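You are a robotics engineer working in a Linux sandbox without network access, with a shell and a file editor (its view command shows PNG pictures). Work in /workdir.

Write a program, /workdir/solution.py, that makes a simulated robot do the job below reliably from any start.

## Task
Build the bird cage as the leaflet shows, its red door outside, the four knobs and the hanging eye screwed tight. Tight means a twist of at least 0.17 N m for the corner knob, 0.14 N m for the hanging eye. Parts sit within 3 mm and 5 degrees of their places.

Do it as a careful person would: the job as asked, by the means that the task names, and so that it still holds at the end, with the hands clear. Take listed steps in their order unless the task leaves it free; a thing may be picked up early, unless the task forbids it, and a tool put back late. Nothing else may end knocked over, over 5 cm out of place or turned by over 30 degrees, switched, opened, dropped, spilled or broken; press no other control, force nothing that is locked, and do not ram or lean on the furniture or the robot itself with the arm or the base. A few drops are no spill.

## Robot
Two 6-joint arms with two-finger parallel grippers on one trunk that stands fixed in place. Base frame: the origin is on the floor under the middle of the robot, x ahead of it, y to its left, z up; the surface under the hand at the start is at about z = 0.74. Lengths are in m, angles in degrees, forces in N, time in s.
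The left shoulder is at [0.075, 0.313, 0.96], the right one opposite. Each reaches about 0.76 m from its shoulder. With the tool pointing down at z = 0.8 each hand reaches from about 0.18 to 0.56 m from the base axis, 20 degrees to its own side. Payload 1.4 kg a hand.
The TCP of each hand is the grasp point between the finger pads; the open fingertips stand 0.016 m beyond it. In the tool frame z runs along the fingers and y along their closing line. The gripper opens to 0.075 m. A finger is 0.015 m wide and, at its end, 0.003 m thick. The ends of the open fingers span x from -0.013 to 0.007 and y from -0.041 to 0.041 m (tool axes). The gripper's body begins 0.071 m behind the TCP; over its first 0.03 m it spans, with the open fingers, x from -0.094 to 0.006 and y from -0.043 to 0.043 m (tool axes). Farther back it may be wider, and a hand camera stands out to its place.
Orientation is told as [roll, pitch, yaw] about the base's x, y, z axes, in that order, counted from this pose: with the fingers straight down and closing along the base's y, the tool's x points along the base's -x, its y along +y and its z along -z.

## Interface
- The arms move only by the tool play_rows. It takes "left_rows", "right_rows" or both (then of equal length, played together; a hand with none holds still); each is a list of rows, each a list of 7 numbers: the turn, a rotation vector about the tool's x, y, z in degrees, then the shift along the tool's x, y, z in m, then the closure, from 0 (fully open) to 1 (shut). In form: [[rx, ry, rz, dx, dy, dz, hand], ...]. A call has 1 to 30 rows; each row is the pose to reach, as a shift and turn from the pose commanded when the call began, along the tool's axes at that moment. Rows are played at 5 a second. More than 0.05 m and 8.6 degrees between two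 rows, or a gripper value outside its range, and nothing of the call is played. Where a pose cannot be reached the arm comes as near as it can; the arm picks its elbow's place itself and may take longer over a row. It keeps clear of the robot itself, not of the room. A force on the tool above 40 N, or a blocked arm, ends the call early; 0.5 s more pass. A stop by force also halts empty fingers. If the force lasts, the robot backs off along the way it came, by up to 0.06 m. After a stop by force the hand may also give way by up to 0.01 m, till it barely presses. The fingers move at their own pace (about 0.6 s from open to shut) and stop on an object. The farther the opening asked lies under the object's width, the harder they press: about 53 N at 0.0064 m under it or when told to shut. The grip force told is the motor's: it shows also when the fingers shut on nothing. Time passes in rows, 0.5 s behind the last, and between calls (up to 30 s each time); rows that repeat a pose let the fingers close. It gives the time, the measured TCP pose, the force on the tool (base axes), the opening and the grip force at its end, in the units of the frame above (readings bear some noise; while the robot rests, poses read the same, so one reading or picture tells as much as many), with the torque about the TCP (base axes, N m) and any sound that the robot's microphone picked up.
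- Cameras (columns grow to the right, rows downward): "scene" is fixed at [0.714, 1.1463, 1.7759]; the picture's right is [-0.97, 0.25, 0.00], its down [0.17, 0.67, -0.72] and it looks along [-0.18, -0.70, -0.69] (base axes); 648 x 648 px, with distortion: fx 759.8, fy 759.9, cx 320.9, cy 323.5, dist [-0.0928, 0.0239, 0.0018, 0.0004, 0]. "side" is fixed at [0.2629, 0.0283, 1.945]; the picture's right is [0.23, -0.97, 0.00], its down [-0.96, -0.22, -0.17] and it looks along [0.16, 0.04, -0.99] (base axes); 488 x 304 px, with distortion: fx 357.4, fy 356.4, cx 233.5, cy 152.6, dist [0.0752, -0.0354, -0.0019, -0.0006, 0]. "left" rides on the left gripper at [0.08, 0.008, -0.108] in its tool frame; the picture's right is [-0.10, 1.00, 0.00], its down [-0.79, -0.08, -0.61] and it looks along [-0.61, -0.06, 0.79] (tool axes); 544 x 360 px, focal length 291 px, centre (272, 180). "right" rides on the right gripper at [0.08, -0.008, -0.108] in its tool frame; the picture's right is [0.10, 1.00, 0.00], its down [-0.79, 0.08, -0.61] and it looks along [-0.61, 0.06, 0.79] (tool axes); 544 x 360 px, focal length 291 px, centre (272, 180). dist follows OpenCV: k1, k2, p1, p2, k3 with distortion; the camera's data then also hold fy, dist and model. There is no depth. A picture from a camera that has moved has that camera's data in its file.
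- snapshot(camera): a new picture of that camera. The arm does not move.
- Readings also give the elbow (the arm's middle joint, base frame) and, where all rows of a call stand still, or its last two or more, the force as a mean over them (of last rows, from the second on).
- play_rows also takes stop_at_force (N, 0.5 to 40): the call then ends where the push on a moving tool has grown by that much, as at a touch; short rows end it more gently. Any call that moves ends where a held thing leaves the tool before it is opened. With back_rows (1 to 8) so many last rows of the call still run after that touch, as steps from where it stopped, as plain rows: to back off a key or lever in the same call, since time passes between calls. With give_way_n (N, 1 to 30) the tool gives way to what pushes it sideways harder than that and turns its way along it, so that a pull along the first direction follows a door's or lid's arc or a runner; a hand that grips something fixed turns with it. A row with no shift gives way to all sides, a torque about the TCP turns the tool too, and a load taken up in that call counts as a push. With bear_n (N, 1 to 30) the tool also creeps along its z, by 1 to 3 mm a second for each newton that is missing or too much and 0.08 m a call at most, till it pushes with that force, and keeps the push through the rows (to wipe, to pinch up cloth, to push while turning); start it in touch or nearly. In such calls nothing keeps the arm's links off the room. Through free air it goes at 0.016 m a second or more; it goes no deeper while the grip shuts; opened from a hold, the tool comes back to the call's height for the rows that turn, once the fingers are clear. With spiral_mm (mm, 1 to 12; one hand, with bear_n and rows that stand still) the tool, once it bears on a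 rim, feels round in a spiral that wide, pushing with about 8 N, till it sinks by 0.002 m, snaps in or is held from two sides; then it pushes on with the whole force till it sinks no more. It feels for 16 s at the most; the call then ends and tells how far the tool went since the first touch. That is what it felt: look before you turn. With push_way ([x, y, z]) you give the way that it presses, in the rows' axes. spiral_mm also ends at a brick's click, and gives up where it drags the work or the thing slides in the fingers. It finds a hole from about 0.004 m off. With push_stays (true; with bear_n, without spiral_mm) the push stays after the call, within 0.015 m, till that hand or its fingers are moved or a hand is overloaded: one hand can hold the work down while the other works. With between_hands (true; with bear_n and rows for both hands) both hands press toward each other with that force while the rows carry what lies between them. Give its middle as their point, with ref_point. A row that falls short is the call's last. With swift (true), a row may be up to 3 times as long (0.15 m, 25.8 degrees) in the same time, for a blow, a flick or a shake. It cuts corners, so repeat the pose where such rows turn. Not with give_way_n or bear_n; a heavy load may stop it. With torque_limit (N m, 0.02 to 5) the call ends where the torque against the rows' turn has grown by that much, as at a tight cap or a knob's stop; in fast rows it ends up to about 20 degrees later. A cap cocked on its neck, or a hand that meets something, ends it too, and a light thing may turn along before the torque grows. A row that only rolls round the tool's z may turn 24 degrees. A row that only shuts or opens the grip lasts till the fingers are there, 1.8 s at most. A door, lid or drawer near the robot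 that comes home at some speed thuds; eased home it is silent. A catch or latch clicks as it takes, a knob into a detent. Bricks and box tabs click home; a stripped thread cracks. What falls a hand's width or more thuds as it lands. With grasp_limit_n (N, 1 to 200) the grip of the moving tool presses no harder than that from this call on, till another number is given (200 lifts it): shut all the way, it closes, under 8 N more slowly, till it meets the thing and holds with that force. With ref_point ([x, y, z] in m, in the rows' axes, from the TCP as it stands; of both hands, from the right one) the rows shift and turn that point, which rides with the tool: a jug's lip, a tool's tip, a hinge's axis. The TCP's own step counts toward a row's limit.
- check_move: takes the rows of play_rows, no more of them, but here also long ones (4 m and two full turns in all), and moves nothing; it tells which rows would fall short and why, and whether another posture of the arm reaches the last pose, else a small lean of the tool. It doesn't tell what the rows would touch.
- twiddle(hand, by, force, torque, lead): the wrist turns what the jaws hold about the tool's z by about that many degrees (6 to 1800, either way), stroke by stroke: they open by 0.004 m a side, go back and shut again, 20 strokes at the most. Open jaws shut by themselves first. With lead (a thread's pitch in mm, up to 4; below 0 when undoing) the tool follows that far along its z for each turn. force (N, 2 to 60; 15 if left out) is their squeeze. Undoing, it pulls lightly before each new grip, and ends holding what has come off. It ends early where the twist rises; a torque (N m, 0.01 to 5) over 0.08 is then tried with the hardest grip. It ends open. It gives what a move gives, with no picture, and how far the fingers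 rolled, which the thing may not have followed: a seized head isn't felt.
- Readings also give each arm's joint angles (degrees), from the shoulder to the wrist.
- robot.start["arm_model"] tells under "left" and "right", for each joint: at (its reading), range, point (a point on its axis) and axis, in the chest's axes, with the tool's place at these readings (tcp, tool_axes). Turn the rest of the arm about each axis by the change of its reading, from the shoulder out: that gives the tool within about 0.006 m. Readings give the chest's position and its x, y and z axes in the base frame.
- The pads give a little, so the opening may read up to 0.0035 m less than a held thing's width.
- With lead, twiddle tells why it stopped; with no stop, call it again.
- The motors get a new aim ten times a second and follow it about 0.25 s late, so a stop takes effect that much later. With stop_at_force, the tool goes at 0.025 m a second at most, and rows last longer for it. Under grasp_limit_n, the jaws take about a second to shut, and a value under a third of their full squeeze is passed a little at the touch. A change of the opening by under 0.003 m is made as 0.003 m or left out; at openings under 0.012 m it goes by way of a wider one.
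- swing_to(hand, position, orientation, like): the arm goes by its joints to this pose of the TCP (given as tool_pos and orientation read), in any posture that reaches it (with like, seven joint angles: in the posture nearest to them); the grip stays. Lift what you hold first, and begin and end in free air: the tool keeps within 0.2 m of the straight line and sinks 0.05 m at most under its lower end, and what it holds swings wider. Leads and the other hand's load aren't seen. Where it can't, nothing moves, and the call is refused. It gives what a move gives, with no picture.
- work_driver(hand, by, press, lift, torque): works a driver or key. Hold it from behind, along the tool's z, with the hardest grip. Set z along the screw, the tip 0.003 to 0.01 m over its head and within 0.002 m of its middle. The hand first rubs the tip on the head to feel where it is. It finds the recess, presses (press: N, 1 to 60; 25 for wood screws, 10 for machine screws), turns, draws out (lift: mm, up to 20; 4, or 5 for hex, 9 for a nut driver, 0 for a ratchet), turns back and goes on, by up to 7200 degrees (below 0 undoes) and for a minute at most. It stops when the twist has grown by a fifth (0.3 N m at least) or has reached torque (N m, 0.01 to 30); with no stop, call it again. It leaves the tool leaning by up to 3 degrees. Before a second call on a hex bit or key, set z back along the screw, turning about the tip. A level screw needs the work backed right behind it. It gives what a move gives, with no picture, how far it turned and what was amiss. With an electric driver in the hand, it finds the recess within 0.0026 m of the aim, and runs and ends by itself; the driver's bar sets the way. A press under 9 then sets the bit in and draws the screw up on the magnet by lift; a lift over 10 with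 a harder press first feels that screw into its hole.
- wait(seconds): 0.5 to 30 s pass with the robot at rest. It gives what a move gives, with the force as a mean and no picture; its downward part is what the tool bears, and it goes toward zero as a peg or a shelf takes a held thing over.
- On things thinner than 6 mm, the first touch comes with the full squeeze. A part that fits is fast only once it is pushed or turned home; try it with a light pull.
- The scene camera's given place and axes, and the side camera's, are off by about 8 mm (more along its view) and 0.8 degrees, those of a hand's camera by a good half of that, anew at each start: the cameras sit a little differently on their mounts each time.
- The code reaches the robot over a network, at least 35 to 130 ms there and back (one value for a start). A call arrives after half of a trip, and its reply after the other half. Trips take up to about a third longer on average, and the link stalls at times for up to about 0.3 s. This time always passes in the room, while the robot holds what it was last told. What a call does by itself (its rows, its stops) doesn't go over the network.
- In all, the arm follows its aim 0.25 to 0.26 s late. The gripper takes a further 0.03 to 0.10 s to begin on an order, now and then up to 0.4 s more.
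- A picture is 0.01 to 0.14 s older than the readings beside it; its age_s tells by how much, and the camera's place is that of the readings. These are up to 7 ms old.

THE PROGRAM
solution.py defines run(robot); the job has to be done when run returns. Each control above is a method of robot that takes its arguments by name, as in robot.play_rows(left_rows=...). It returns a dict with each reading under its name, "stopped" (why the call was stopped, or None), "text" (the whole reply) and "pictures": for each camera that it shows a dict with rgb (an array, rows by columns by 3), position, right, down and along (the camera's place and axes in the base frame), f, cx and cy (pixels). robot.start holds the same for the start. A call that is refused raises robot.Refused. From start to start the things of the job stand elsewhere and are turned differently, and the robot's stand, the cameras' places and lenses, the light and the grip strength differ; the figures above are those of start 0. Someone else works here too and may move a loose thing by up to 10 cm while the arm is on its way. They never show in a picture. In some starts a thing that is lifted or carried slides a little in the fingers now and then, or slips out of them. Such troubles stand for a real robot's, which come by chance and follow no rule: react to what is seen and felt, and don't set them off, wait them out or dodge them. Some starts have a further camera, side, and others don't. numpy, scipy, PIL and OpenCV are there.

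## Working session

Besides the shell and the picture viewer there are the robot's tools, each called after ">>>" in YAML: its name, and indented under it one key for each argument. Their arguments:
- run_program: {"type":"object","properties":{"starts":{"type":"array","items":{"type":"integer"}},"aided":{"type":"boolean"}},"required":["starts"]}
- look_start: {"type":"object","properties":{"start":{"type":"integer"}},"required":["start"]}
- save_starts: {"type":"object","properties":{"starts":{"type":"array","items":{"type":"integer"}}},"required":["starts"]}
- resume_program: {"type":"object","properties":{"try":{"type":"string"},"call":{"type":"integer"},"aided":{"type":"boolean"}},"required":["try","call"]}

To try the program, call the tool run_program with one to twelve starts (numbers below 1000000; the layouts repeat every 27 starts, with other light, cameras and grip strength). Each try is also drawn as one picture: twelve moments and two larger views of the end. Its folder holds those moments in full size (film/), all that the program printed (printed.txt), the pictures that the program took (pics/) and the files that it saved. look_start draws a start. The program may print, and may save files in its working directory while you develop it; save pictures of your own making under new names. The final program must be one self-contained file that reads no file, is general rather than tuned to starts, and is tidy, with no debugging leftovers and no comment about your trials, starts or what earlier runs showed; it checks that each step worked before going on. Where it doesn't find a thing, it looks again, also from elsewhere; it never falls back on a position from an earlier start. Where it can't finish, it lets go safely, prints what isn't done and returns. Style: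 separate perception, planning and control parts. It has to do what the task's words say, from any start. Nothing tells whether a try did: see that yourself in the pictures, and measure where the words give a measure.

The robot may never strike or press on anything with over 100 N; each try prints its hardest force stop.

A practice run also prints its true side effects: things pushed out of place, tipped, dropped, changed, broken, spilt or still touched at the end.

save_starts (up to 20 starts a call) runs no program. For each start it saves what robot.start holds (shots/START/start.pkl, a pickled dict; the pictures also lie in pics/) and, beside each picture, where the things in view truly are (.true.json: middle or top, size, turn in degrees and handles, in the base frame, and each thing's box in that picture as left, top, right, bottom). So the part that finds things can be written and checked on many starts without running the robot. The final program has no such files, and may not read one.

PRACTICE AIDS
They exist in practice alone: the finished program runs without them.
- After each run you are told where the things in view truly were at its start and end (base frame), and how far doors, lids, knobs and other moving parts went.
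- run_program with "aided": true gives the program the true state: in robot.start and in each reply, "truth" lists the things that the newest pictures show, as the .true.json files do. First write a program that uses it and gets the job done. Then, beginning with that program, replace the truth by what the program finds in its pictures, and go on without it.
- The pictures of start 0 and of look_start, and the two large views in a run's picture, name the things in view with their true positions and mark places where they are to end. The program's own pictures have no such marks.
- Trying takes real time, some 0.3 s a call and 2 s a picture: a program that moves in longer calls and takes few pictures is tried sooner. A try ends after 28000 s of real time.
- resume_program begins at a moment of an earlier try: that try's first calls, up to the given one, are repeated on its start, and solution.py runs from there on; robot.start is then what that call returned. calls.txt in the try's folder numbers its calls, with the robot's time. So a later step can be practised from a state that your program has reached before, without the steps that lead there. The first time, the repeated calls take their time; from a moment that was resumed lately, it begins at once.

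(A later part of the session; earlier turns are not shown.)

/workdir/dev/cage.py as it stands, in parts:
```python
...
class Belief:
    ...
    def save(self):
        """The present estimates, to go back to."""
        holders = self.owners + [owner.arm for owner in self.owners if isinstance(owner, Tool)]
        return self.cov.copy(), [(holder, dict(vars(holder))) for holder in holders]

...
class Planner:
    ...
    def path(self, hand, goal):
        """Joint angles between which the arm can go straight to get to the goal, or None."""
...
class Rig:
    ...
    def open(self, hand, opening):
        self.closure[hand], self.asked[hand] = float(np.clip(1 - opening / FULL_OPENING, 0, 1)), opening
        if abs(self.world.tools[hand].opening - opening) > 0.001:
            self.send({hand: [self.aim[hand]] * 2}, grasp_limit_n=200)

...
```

View /workdir/tmp/m307b.png

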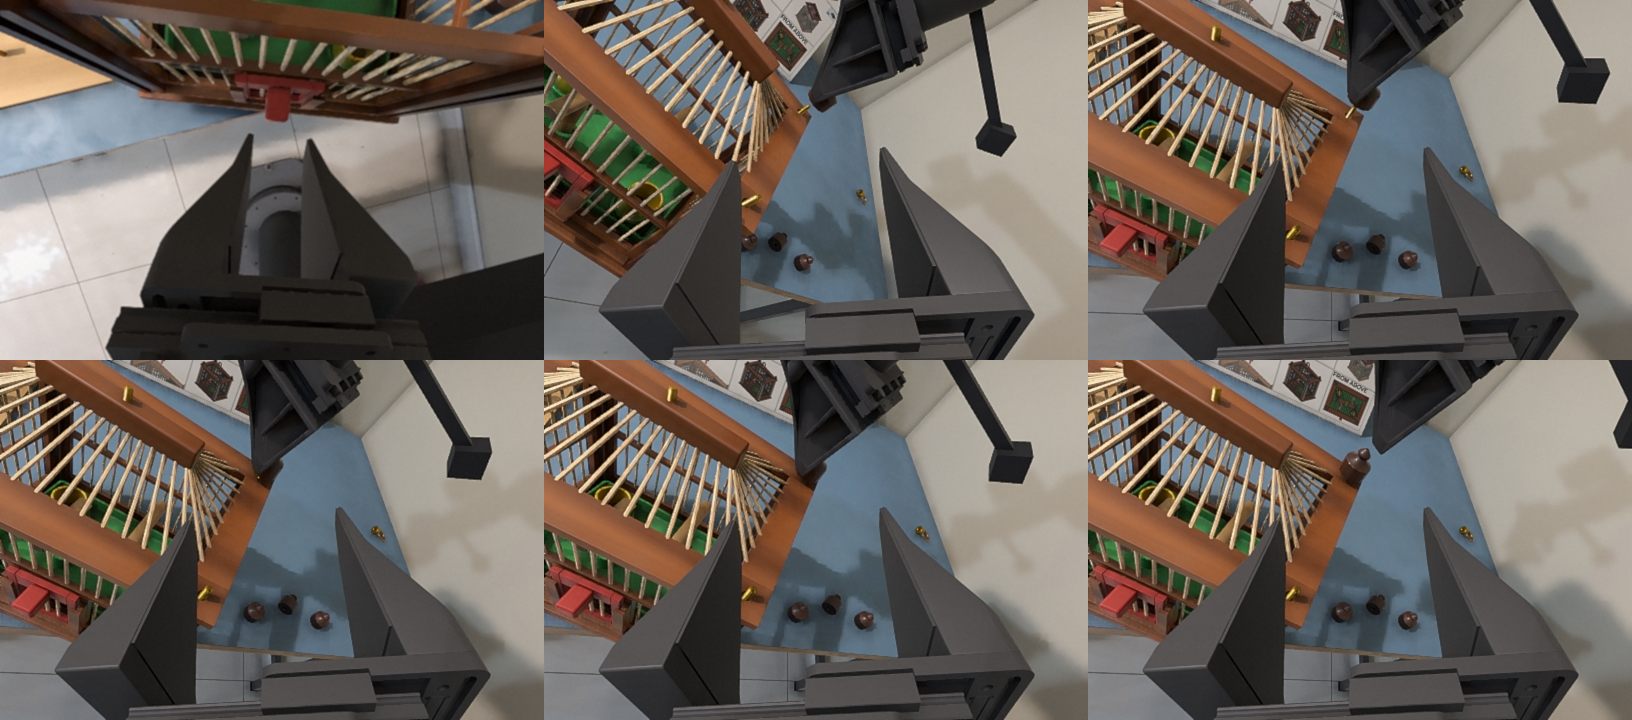

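```bash
cd /workdir; python - <<'E'
import glob,os,re,numpy as np
from PIL import Image, ImageDraw
W=Image.new('RGB',(400*4,400*3))
for i,s in enumerate(range(306,318)):
    f=sorted(glob.glob(f'runs/057_start{s}/film/*.png'))[-1]
    im=Image.open(f).convert('RGB'); w,h=im.size
    im=im.crop((int(w*.38),int(h*.22),int(w*.82),int(h*.66))).resize((400,400),Image.LANCZOS)
    ImageDraw.Draw(im).text((5,5),str(s),fill='yellow')
    W.paste(im,(400*(i%4),400*(i//4)))
W.save('tmp/ends057.png')
W=Image.new('RGB',(544*3,360*2))
for r,s in enumerate((308,315)):
    fs=sorted(glob.glob(f'runs/057_start{s}/pics/*.png'),key=lambda f:int(re.match(r'(\d+)',os.path.basename(f)).group(1)))
    n=len(fs); sc=[]
    for f in fs[int(n*.22):int(n*.5)]:
        if 'scene' in f or 'side' in f: continue
        a=np.asarray(Image.open(f).convert('RGB')).astype(float)
        g=(a[...,1]>1.5*a[...,0])&(a[...,1]>1.4*a[...,2])&(a[...,1]>50)
        sc.append((g.sum(),f))
    for i,(_,f) in enumerate(sorted(sc)[::-1][:9:3]):
        im=Image.open(f).convert('RGB'); ImageDraw.Draw(im).text((5,345),f,fill='yellow'); W.paste(im,(544*i,360*r))
W.save('tmp/cups057.png')
E
cat runs/057_start3*/printed.txt | sort | uniq -c
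```

```text
     12 The cage is built; its knobs and its eye are tight.
```

View /workdir/tmp/ends057.png

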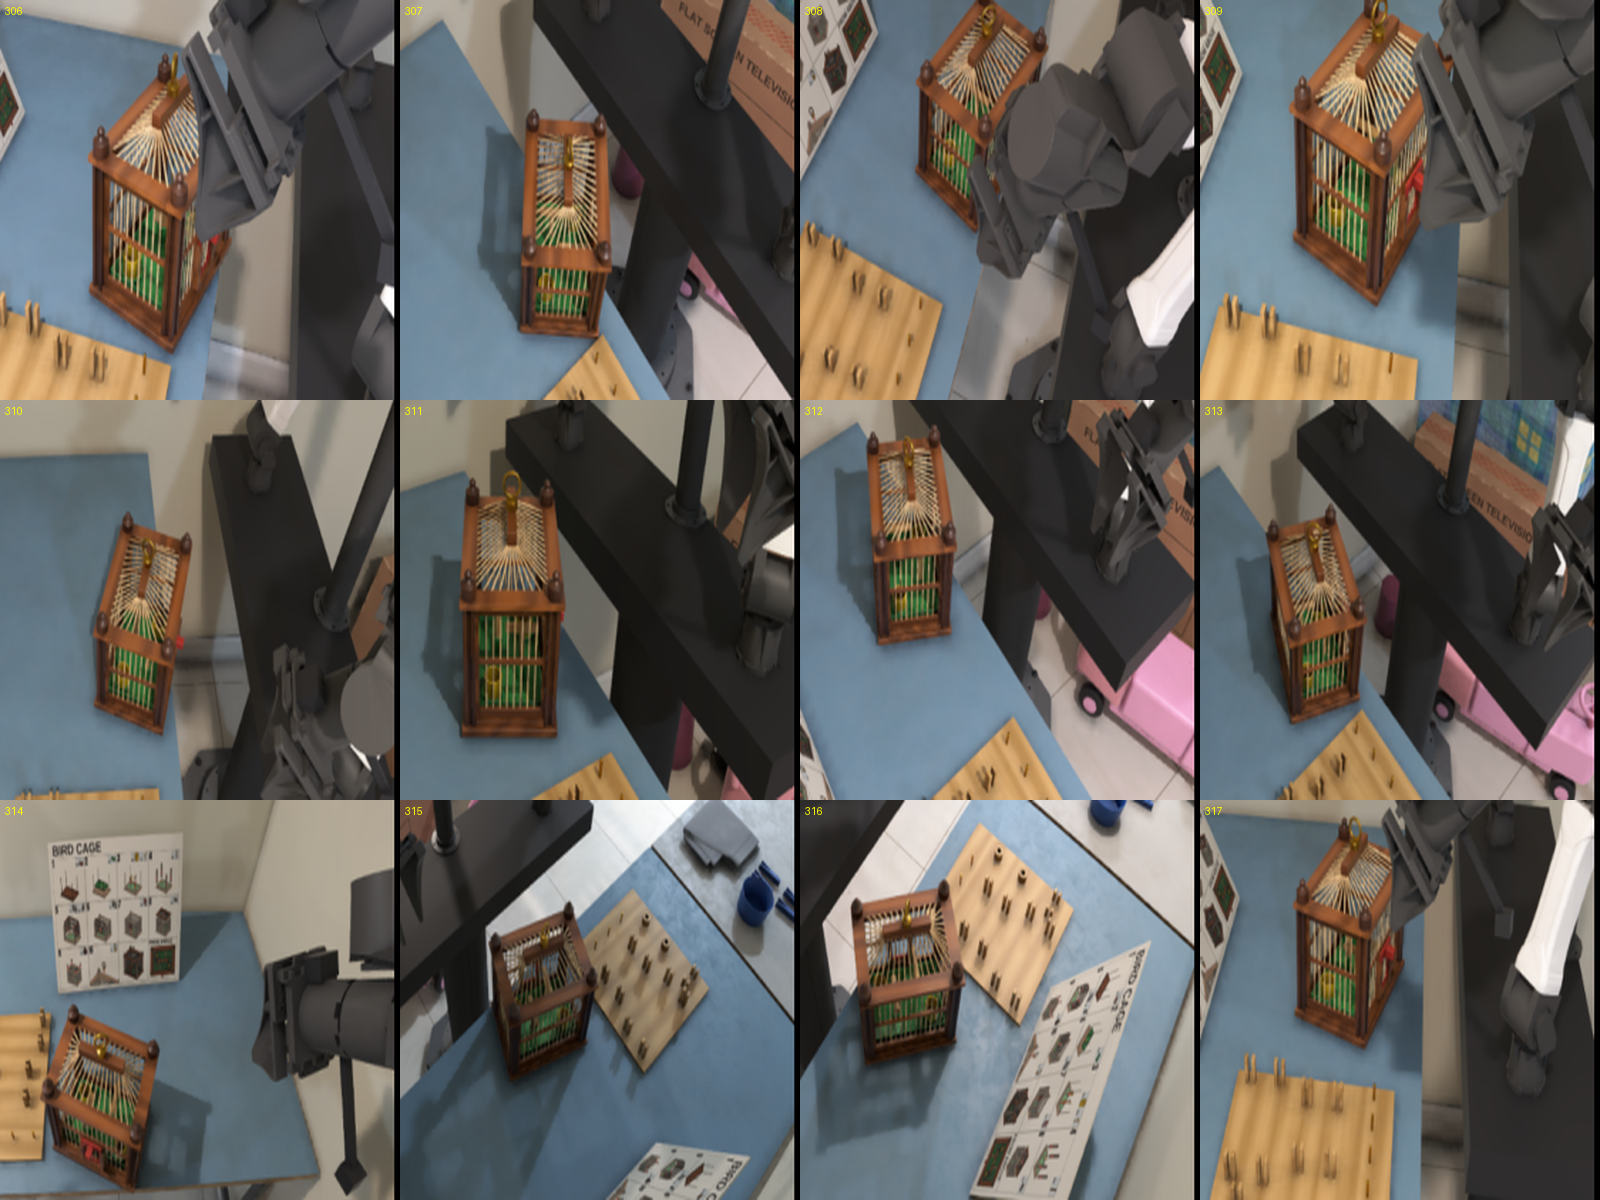

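View /workdir/tmp/cups057.png

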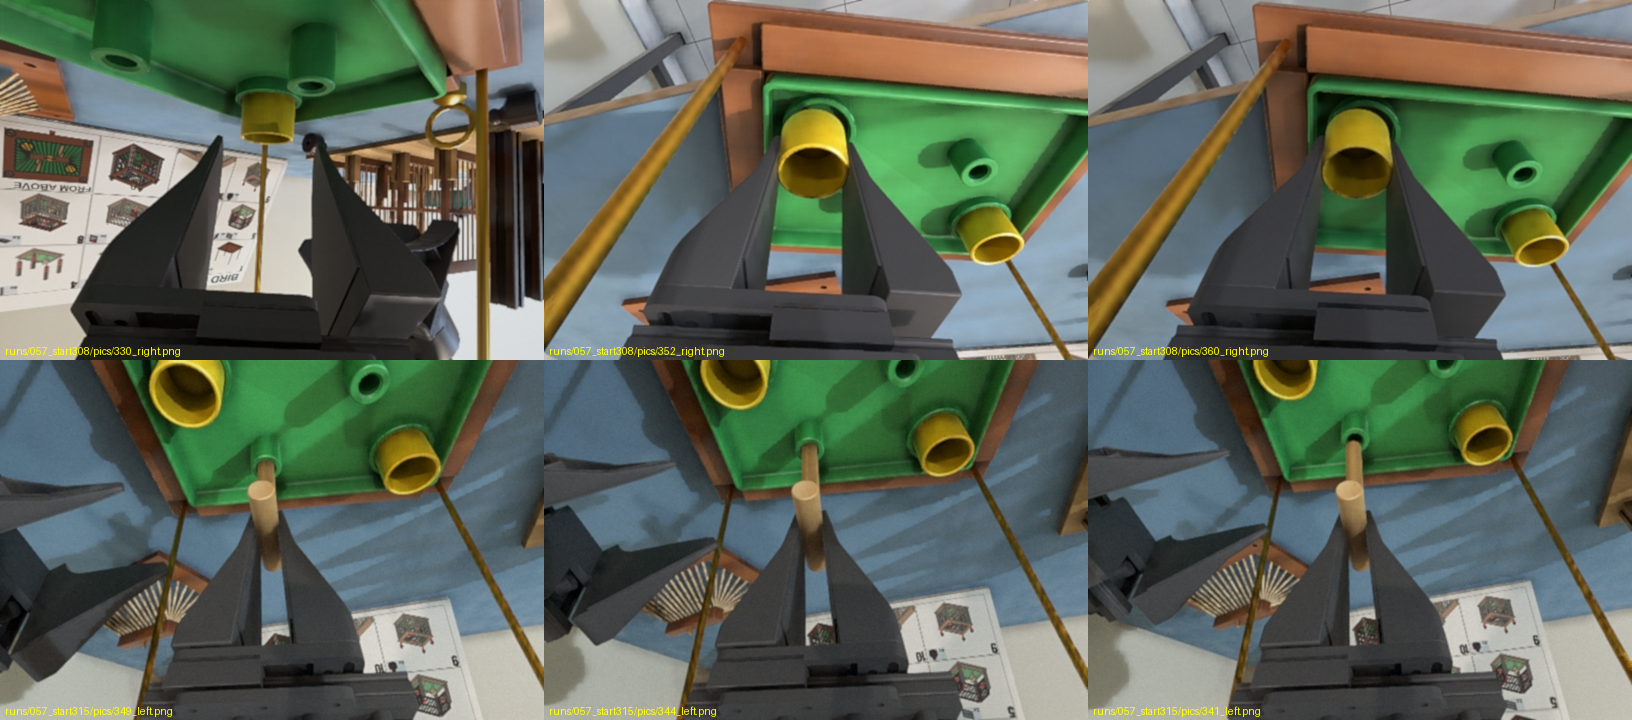

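```bash
cd /workdir; grep -n "twiddle\|torque" solution.py | head -40; sed -n '/def screw_on/,/^def run/p' solution.py | head -220
```

```text
371:        """The torque that the arm's own weight puts on each joint."""
373:        axes, torque = self.axes(R), np.zeros((len(R), 6))
376:            torque += (axes * np.cross(arms, -9.8 * mass * EZ)).sum(2) * (np.arange(6) <= link)
377:        return torque.reshape(np.shape(q))
3121:            stopped = self.rig.stroke(hand, 0, force, arc(first, end, pace), trim, torque_limit=twist) or ""
3122:            torque, across = self.rig.reply[f"{hand}_wrist_torque"][2], ring and (tool.opening > 0.024 or "left the tool" in stopped)
3123:            met = "torque" in stopped or torque > np.median(idle) + 1.3 * twist or bool(across and stopped)
3127:            firm, idle = firm + 1 if met and not across else 0, idle + [torque] * (not met)
    def screw_on(self, thing):
        self.build_in(thing)
        seat = min(self.empty_seats(thing), key=lambda seat: np.linalg.norm(seat[:3, 3] - thing.local[:3, 3]))
        self.tighten(thing, seat)

    def park(self, doorway):
        """Lays the doorway on the short panels' empty holders, where it no longer hides the long panel."""
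        self.bring(doorway, [Site(self.things["rack"].pose() @ local, 0.03, "rack") for local in SHELF])

    def steps(self):
        """The steps after the base, in their order."""
        every, knobs = self.world.all, sorted(self.world.all("knob"), key=lambda knob: -abs(knob.middle()[1]))
        return ([(self.build_in, thing) for kind in ("tray", "cup", "perch", "post", "short") for thing in every(kind)]
                + [(self.park, self.things["doorway"])]
                + [(step, self.things[name]) for step in (self.build_in, self.square_posts) for name in ("long", "doorway")]
                + [(self.build_in, self.things[name]) for name in ("door", "roof")]
                + [(self.screw_on, thing) for thing in knobs + every("eye")])

    def lay_out(self):
        """Makes room for the cage, and puts its base there; takes it back if something has come to lie under it."""
        base, spot = self.things["base"], self.choose_spot()
        self.planner.reserved, origin = [(CAGE, spot)], base.pose()
        self.gather()
        for _ in range(3):
            self.clear_spot(spot)
            self.persist(self.place_base, base, spot)
            if tilt_of(base.pose()) < 2 * DEG:
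                return self.gather()
            self.persist(self.place_base, base, origin)
            self.tour()
            self.catch_up(base)
        raise Trouble("the base does not stand level")

    def assemble(self):
        for step, thing in self.steps():
            if (step, thing) not in self.done:
                self.persist(step, thing)
                self.done.append((step, thing))

    def undone(self):
        return [thing.name for step, thing in self.steps() if step in (self.build_in, self.screw_on) and (step, thing) not in self.done]

    def stand_back(self):
        """Sets down what the hands still hold, and takes them clear of the work."""
        for hand in HANDS:
            thing = self.world.held(hand)
            with contextlib.suppress(*FAULTS):
                if thing:
                    self.persist(self.put_aside, thing, tries=2)
        for hand in HANDS * 2:
            try:
                self.go_home(hand)
            except FAULTS:
                with contextlib.suppress(*FAULTS):
                    self.withdraw(hand)


def run(robot):
```

```bash
cd /workdir; sed -n 3075,3175p solution.py; tail -22 solution.py; cmp solution.py runs/057_start317/solution.py && echo same; pgrep -af "mem.txt|free -m|sleep" | head
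```

```text
        self.let_go(hand, grasp.opening)
        self.look(hand)

    def tighten(self, thing, seat):
        """Screws a part that sits on its thread down to its seat, until it twice running takes more than the twist asked."""
        firm, ring = 0, thing.kind is KINDS["eye"]
        for bout in range(9 if ring else 1):
            firm = self.screw(thing, seat, firm, ring and bout > 0 and thing.local[2, 3] - seat[2, 3] < 0.003)
            if firm == 2:
                break
        self.jostle()
        thing.loosen(spread((0.3, 0.3, 1.5), 1))
        for hand in HANDS:
            self.look(hand)
        if firm < 2 or thing.local[2, 3] - seat[2, 3] > 0.0035:
            raise Trouble(f"the {thing.name} does not come tight on its seat")

    def screw(self, thing, seat, firm, by_faces):
        """Turns a part stroke by stroke with one hand, and counts on how many strokes in a row have met the twist asked.

        A ring that runs free is taken by its faces and across its rim in turn; only its faces take a real twist."""
        base, kind, ring = self.things["base"], thing.name.split()[0], thing.kind is KINDS["eye"]
        (hand, grasp), start, swing = self.planner.strokes(thing, base.pose() @ seat, yaw_of(thing.local) if by_faces else None)
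        tool, trim, idle = self.tools[hand], np.zeros(6), [0.07]

        def place(angle):
            local = pose((*(thing.local[:2, 3] + seat[:2, 3]) / 2, max(thing.local[2, 3], seat[2, 3])), rot_z(angle))
            return base.pose() @ local @ grasp.tool

        def arc(a, b, step):
            return [place(angle) for angle in a + (b - a) * ramped(int(abs(b - a) / step) + 3)]

        def grip_angle():
            """The angle nearest to the stroke's start at which the pads meet the part squarely."""
            if by_faces:
                return start - wrap(start - yaw_of(thing.local), math.pi)
            return start - (start - yaw_of(thing.local) + 12 * DEG) % (math.pi / 2) + 12 * DEG if ring else start

        def reached():
            return start - swing / 2 + wrap(yaw_of(inv(base.pose()) @ tool.pose() @ inv(grasp.tool)) - start + swing / 2)

        self.go_home(other(hand))
        self.approach(thing, hand, lambda: place(grip_angle()), grasp.opening)
        for stroke in range(int(8 * 2 * math.pi / swing)):
            first, force, twist = grip_angle(), SCREW_GRIPS[kind], TWISTS[kind]
            end, pace = min(start - swing, first - 10 * DEG), (3 if firm or by_faces else 7) * DEG
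            stopped = self.rig.stroke(hand, 0, force, arc(first, end, pace), trim, torque_limit=twist) or ""
            torque, across = self.rig.reply[f"{hand}_wrist_torque"][2], ring and (tool.opening > 0.024 or "left the tool" in stopped)
            met = "torque" in stopped or torque > np.median(idle) + 1.3 * twist or bool(across and stopped)
            if stopped and not met or not (across or grasp.fills(tool.opening) or ring and tool.opening > grasp.width):
                self.let_go(hand, grasp.opening)
                raise Trouble(f"the {hand} hand has lost the {thing.name}")
            firm, idle = firm + 1 if met and not across else 0, idle + [torque] * (not met)
            if firm == 1:
                self.rig.stroke(hand, 0, force, arc(reached(), max(reached() - 15 * DEG, end - 5 * DEG), 3 * DEG), trim)
            sunk = PITCH * (first - reached()) / (2 * math.pi)
            thing.local = pose(thing.local[:3, 3] - sunk * EZ, rot_z(reached() + across * math.pi / 2))
            thing.loosen(spread((0.1, 0.1, 0.3), (0.3, 0.3, 15 if met else 5)))
            if firm == 2 or by_faces or ring and met:
                break
            if self.rig.stroke(hand, grasp.opening, 200, arc(reached(), grip_angle(), 8 * DEG), trim):
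                raise Trouble(f"the {hand} hand has met something at the {thing.name}")
            trim += 0.3 * self.rig.miss(hand, place(grip_angle()))
            if ring or stroke % 3 == 0:
                self.jostle()
                self.look(hand)
        self.let_go(hand, grasp.opening)
        self.look(hand)
        return firm


# ---------------------------------------------------------------------------- the job

RANK = {"knob": 1, "short": -3, "cup": 1, "perch": 1}


class Builder(Fitter):
    """Builds the cage in the order of the leaflet."""

    def __init__(self, robot):
        super().__init__(robot)
        self.done = []

    def loose_parts(self):
        parts = [thing for thing in self.world.known() if thing.parent is self.world.room and thing.kind.pinches and thing.name != "base"]
        return sorted(parts, key=lambda thing: thing.kind.radius)

    def in_the_way(self, spot):
        space = Space([(CAGE, spot)])
        return [thing for thing in self.loose_parts()
                if space.gaps(carried(thing.kind, thing.pose())[None, :, :3], thing.kind.balls[:, 3])[0] < 0.012]

    def choose_spot(self):
        """A place for the cage that both arms reach, with little in the way."""
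        x = max(0.40, self.things["table"].pose()[0, 3] - 0.27)
        most = min(self.things["rack"].pose()[1, 3] - 0.265, 0.03)
        return min((flat_pose(x, y, CAGE_YAW) for y in np.linspace(min(most, -0.01), most, 5)),
                   key=lambda T: sum(0.5 + 10 * thing.kind.radius for thing in self.in_the_way(T)) + 20 * abs(T[1, 3]))

    def gather(self):
        """Fetches, as far as it can be done now, the parts that the cage would shut in."""
            thing = self.world.held(hand)
            with contextlib.suppress(*FAULTS):
                if thing:
                    self.persist(self.put_aside, thing, tries=2)
        for hand in HANDS * 2:
            try:
                self.go_home(hand)
            except FAULTS:
                with contextlib.suppress(*FAULTS):
                    self.withdraw(hand)


def run(robot):
    builder = Builder(robot)
    try:
        builder.survey(robot.start)
        builder.lay_out()
        builder.assemble()
        print("The cage is built; its knobs and its eye are tight.")
    except FAULTS as trouble:
        print(f"Stopped because {trouble}. Not in place or not tight: {', '.join(builder.undone())}.")
    builder.stand_back()
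same
4362 sleep 30
```

```bash
kill 13114; sleep 1; ps -p 13114 >/dev/null && echo running || echo "logger stopped"; cmp /workdir/solution.py /workdir/runs/057_start306/solution.py && echo "solution.py is the tested file"
```

```text
running
solution.py is the tested file
```

```bash
ps -o pid,stat,cmd -p 13114; sleep 35; ps -o pid,stat,cmd -p 13114; tail -2 /workdir/tmp/mem.txt
```

```text
  PID STAT CMD
  PID STAT CMD
12:50:37 446 3538 0.12
12:51:07 452 3531 0.13
```

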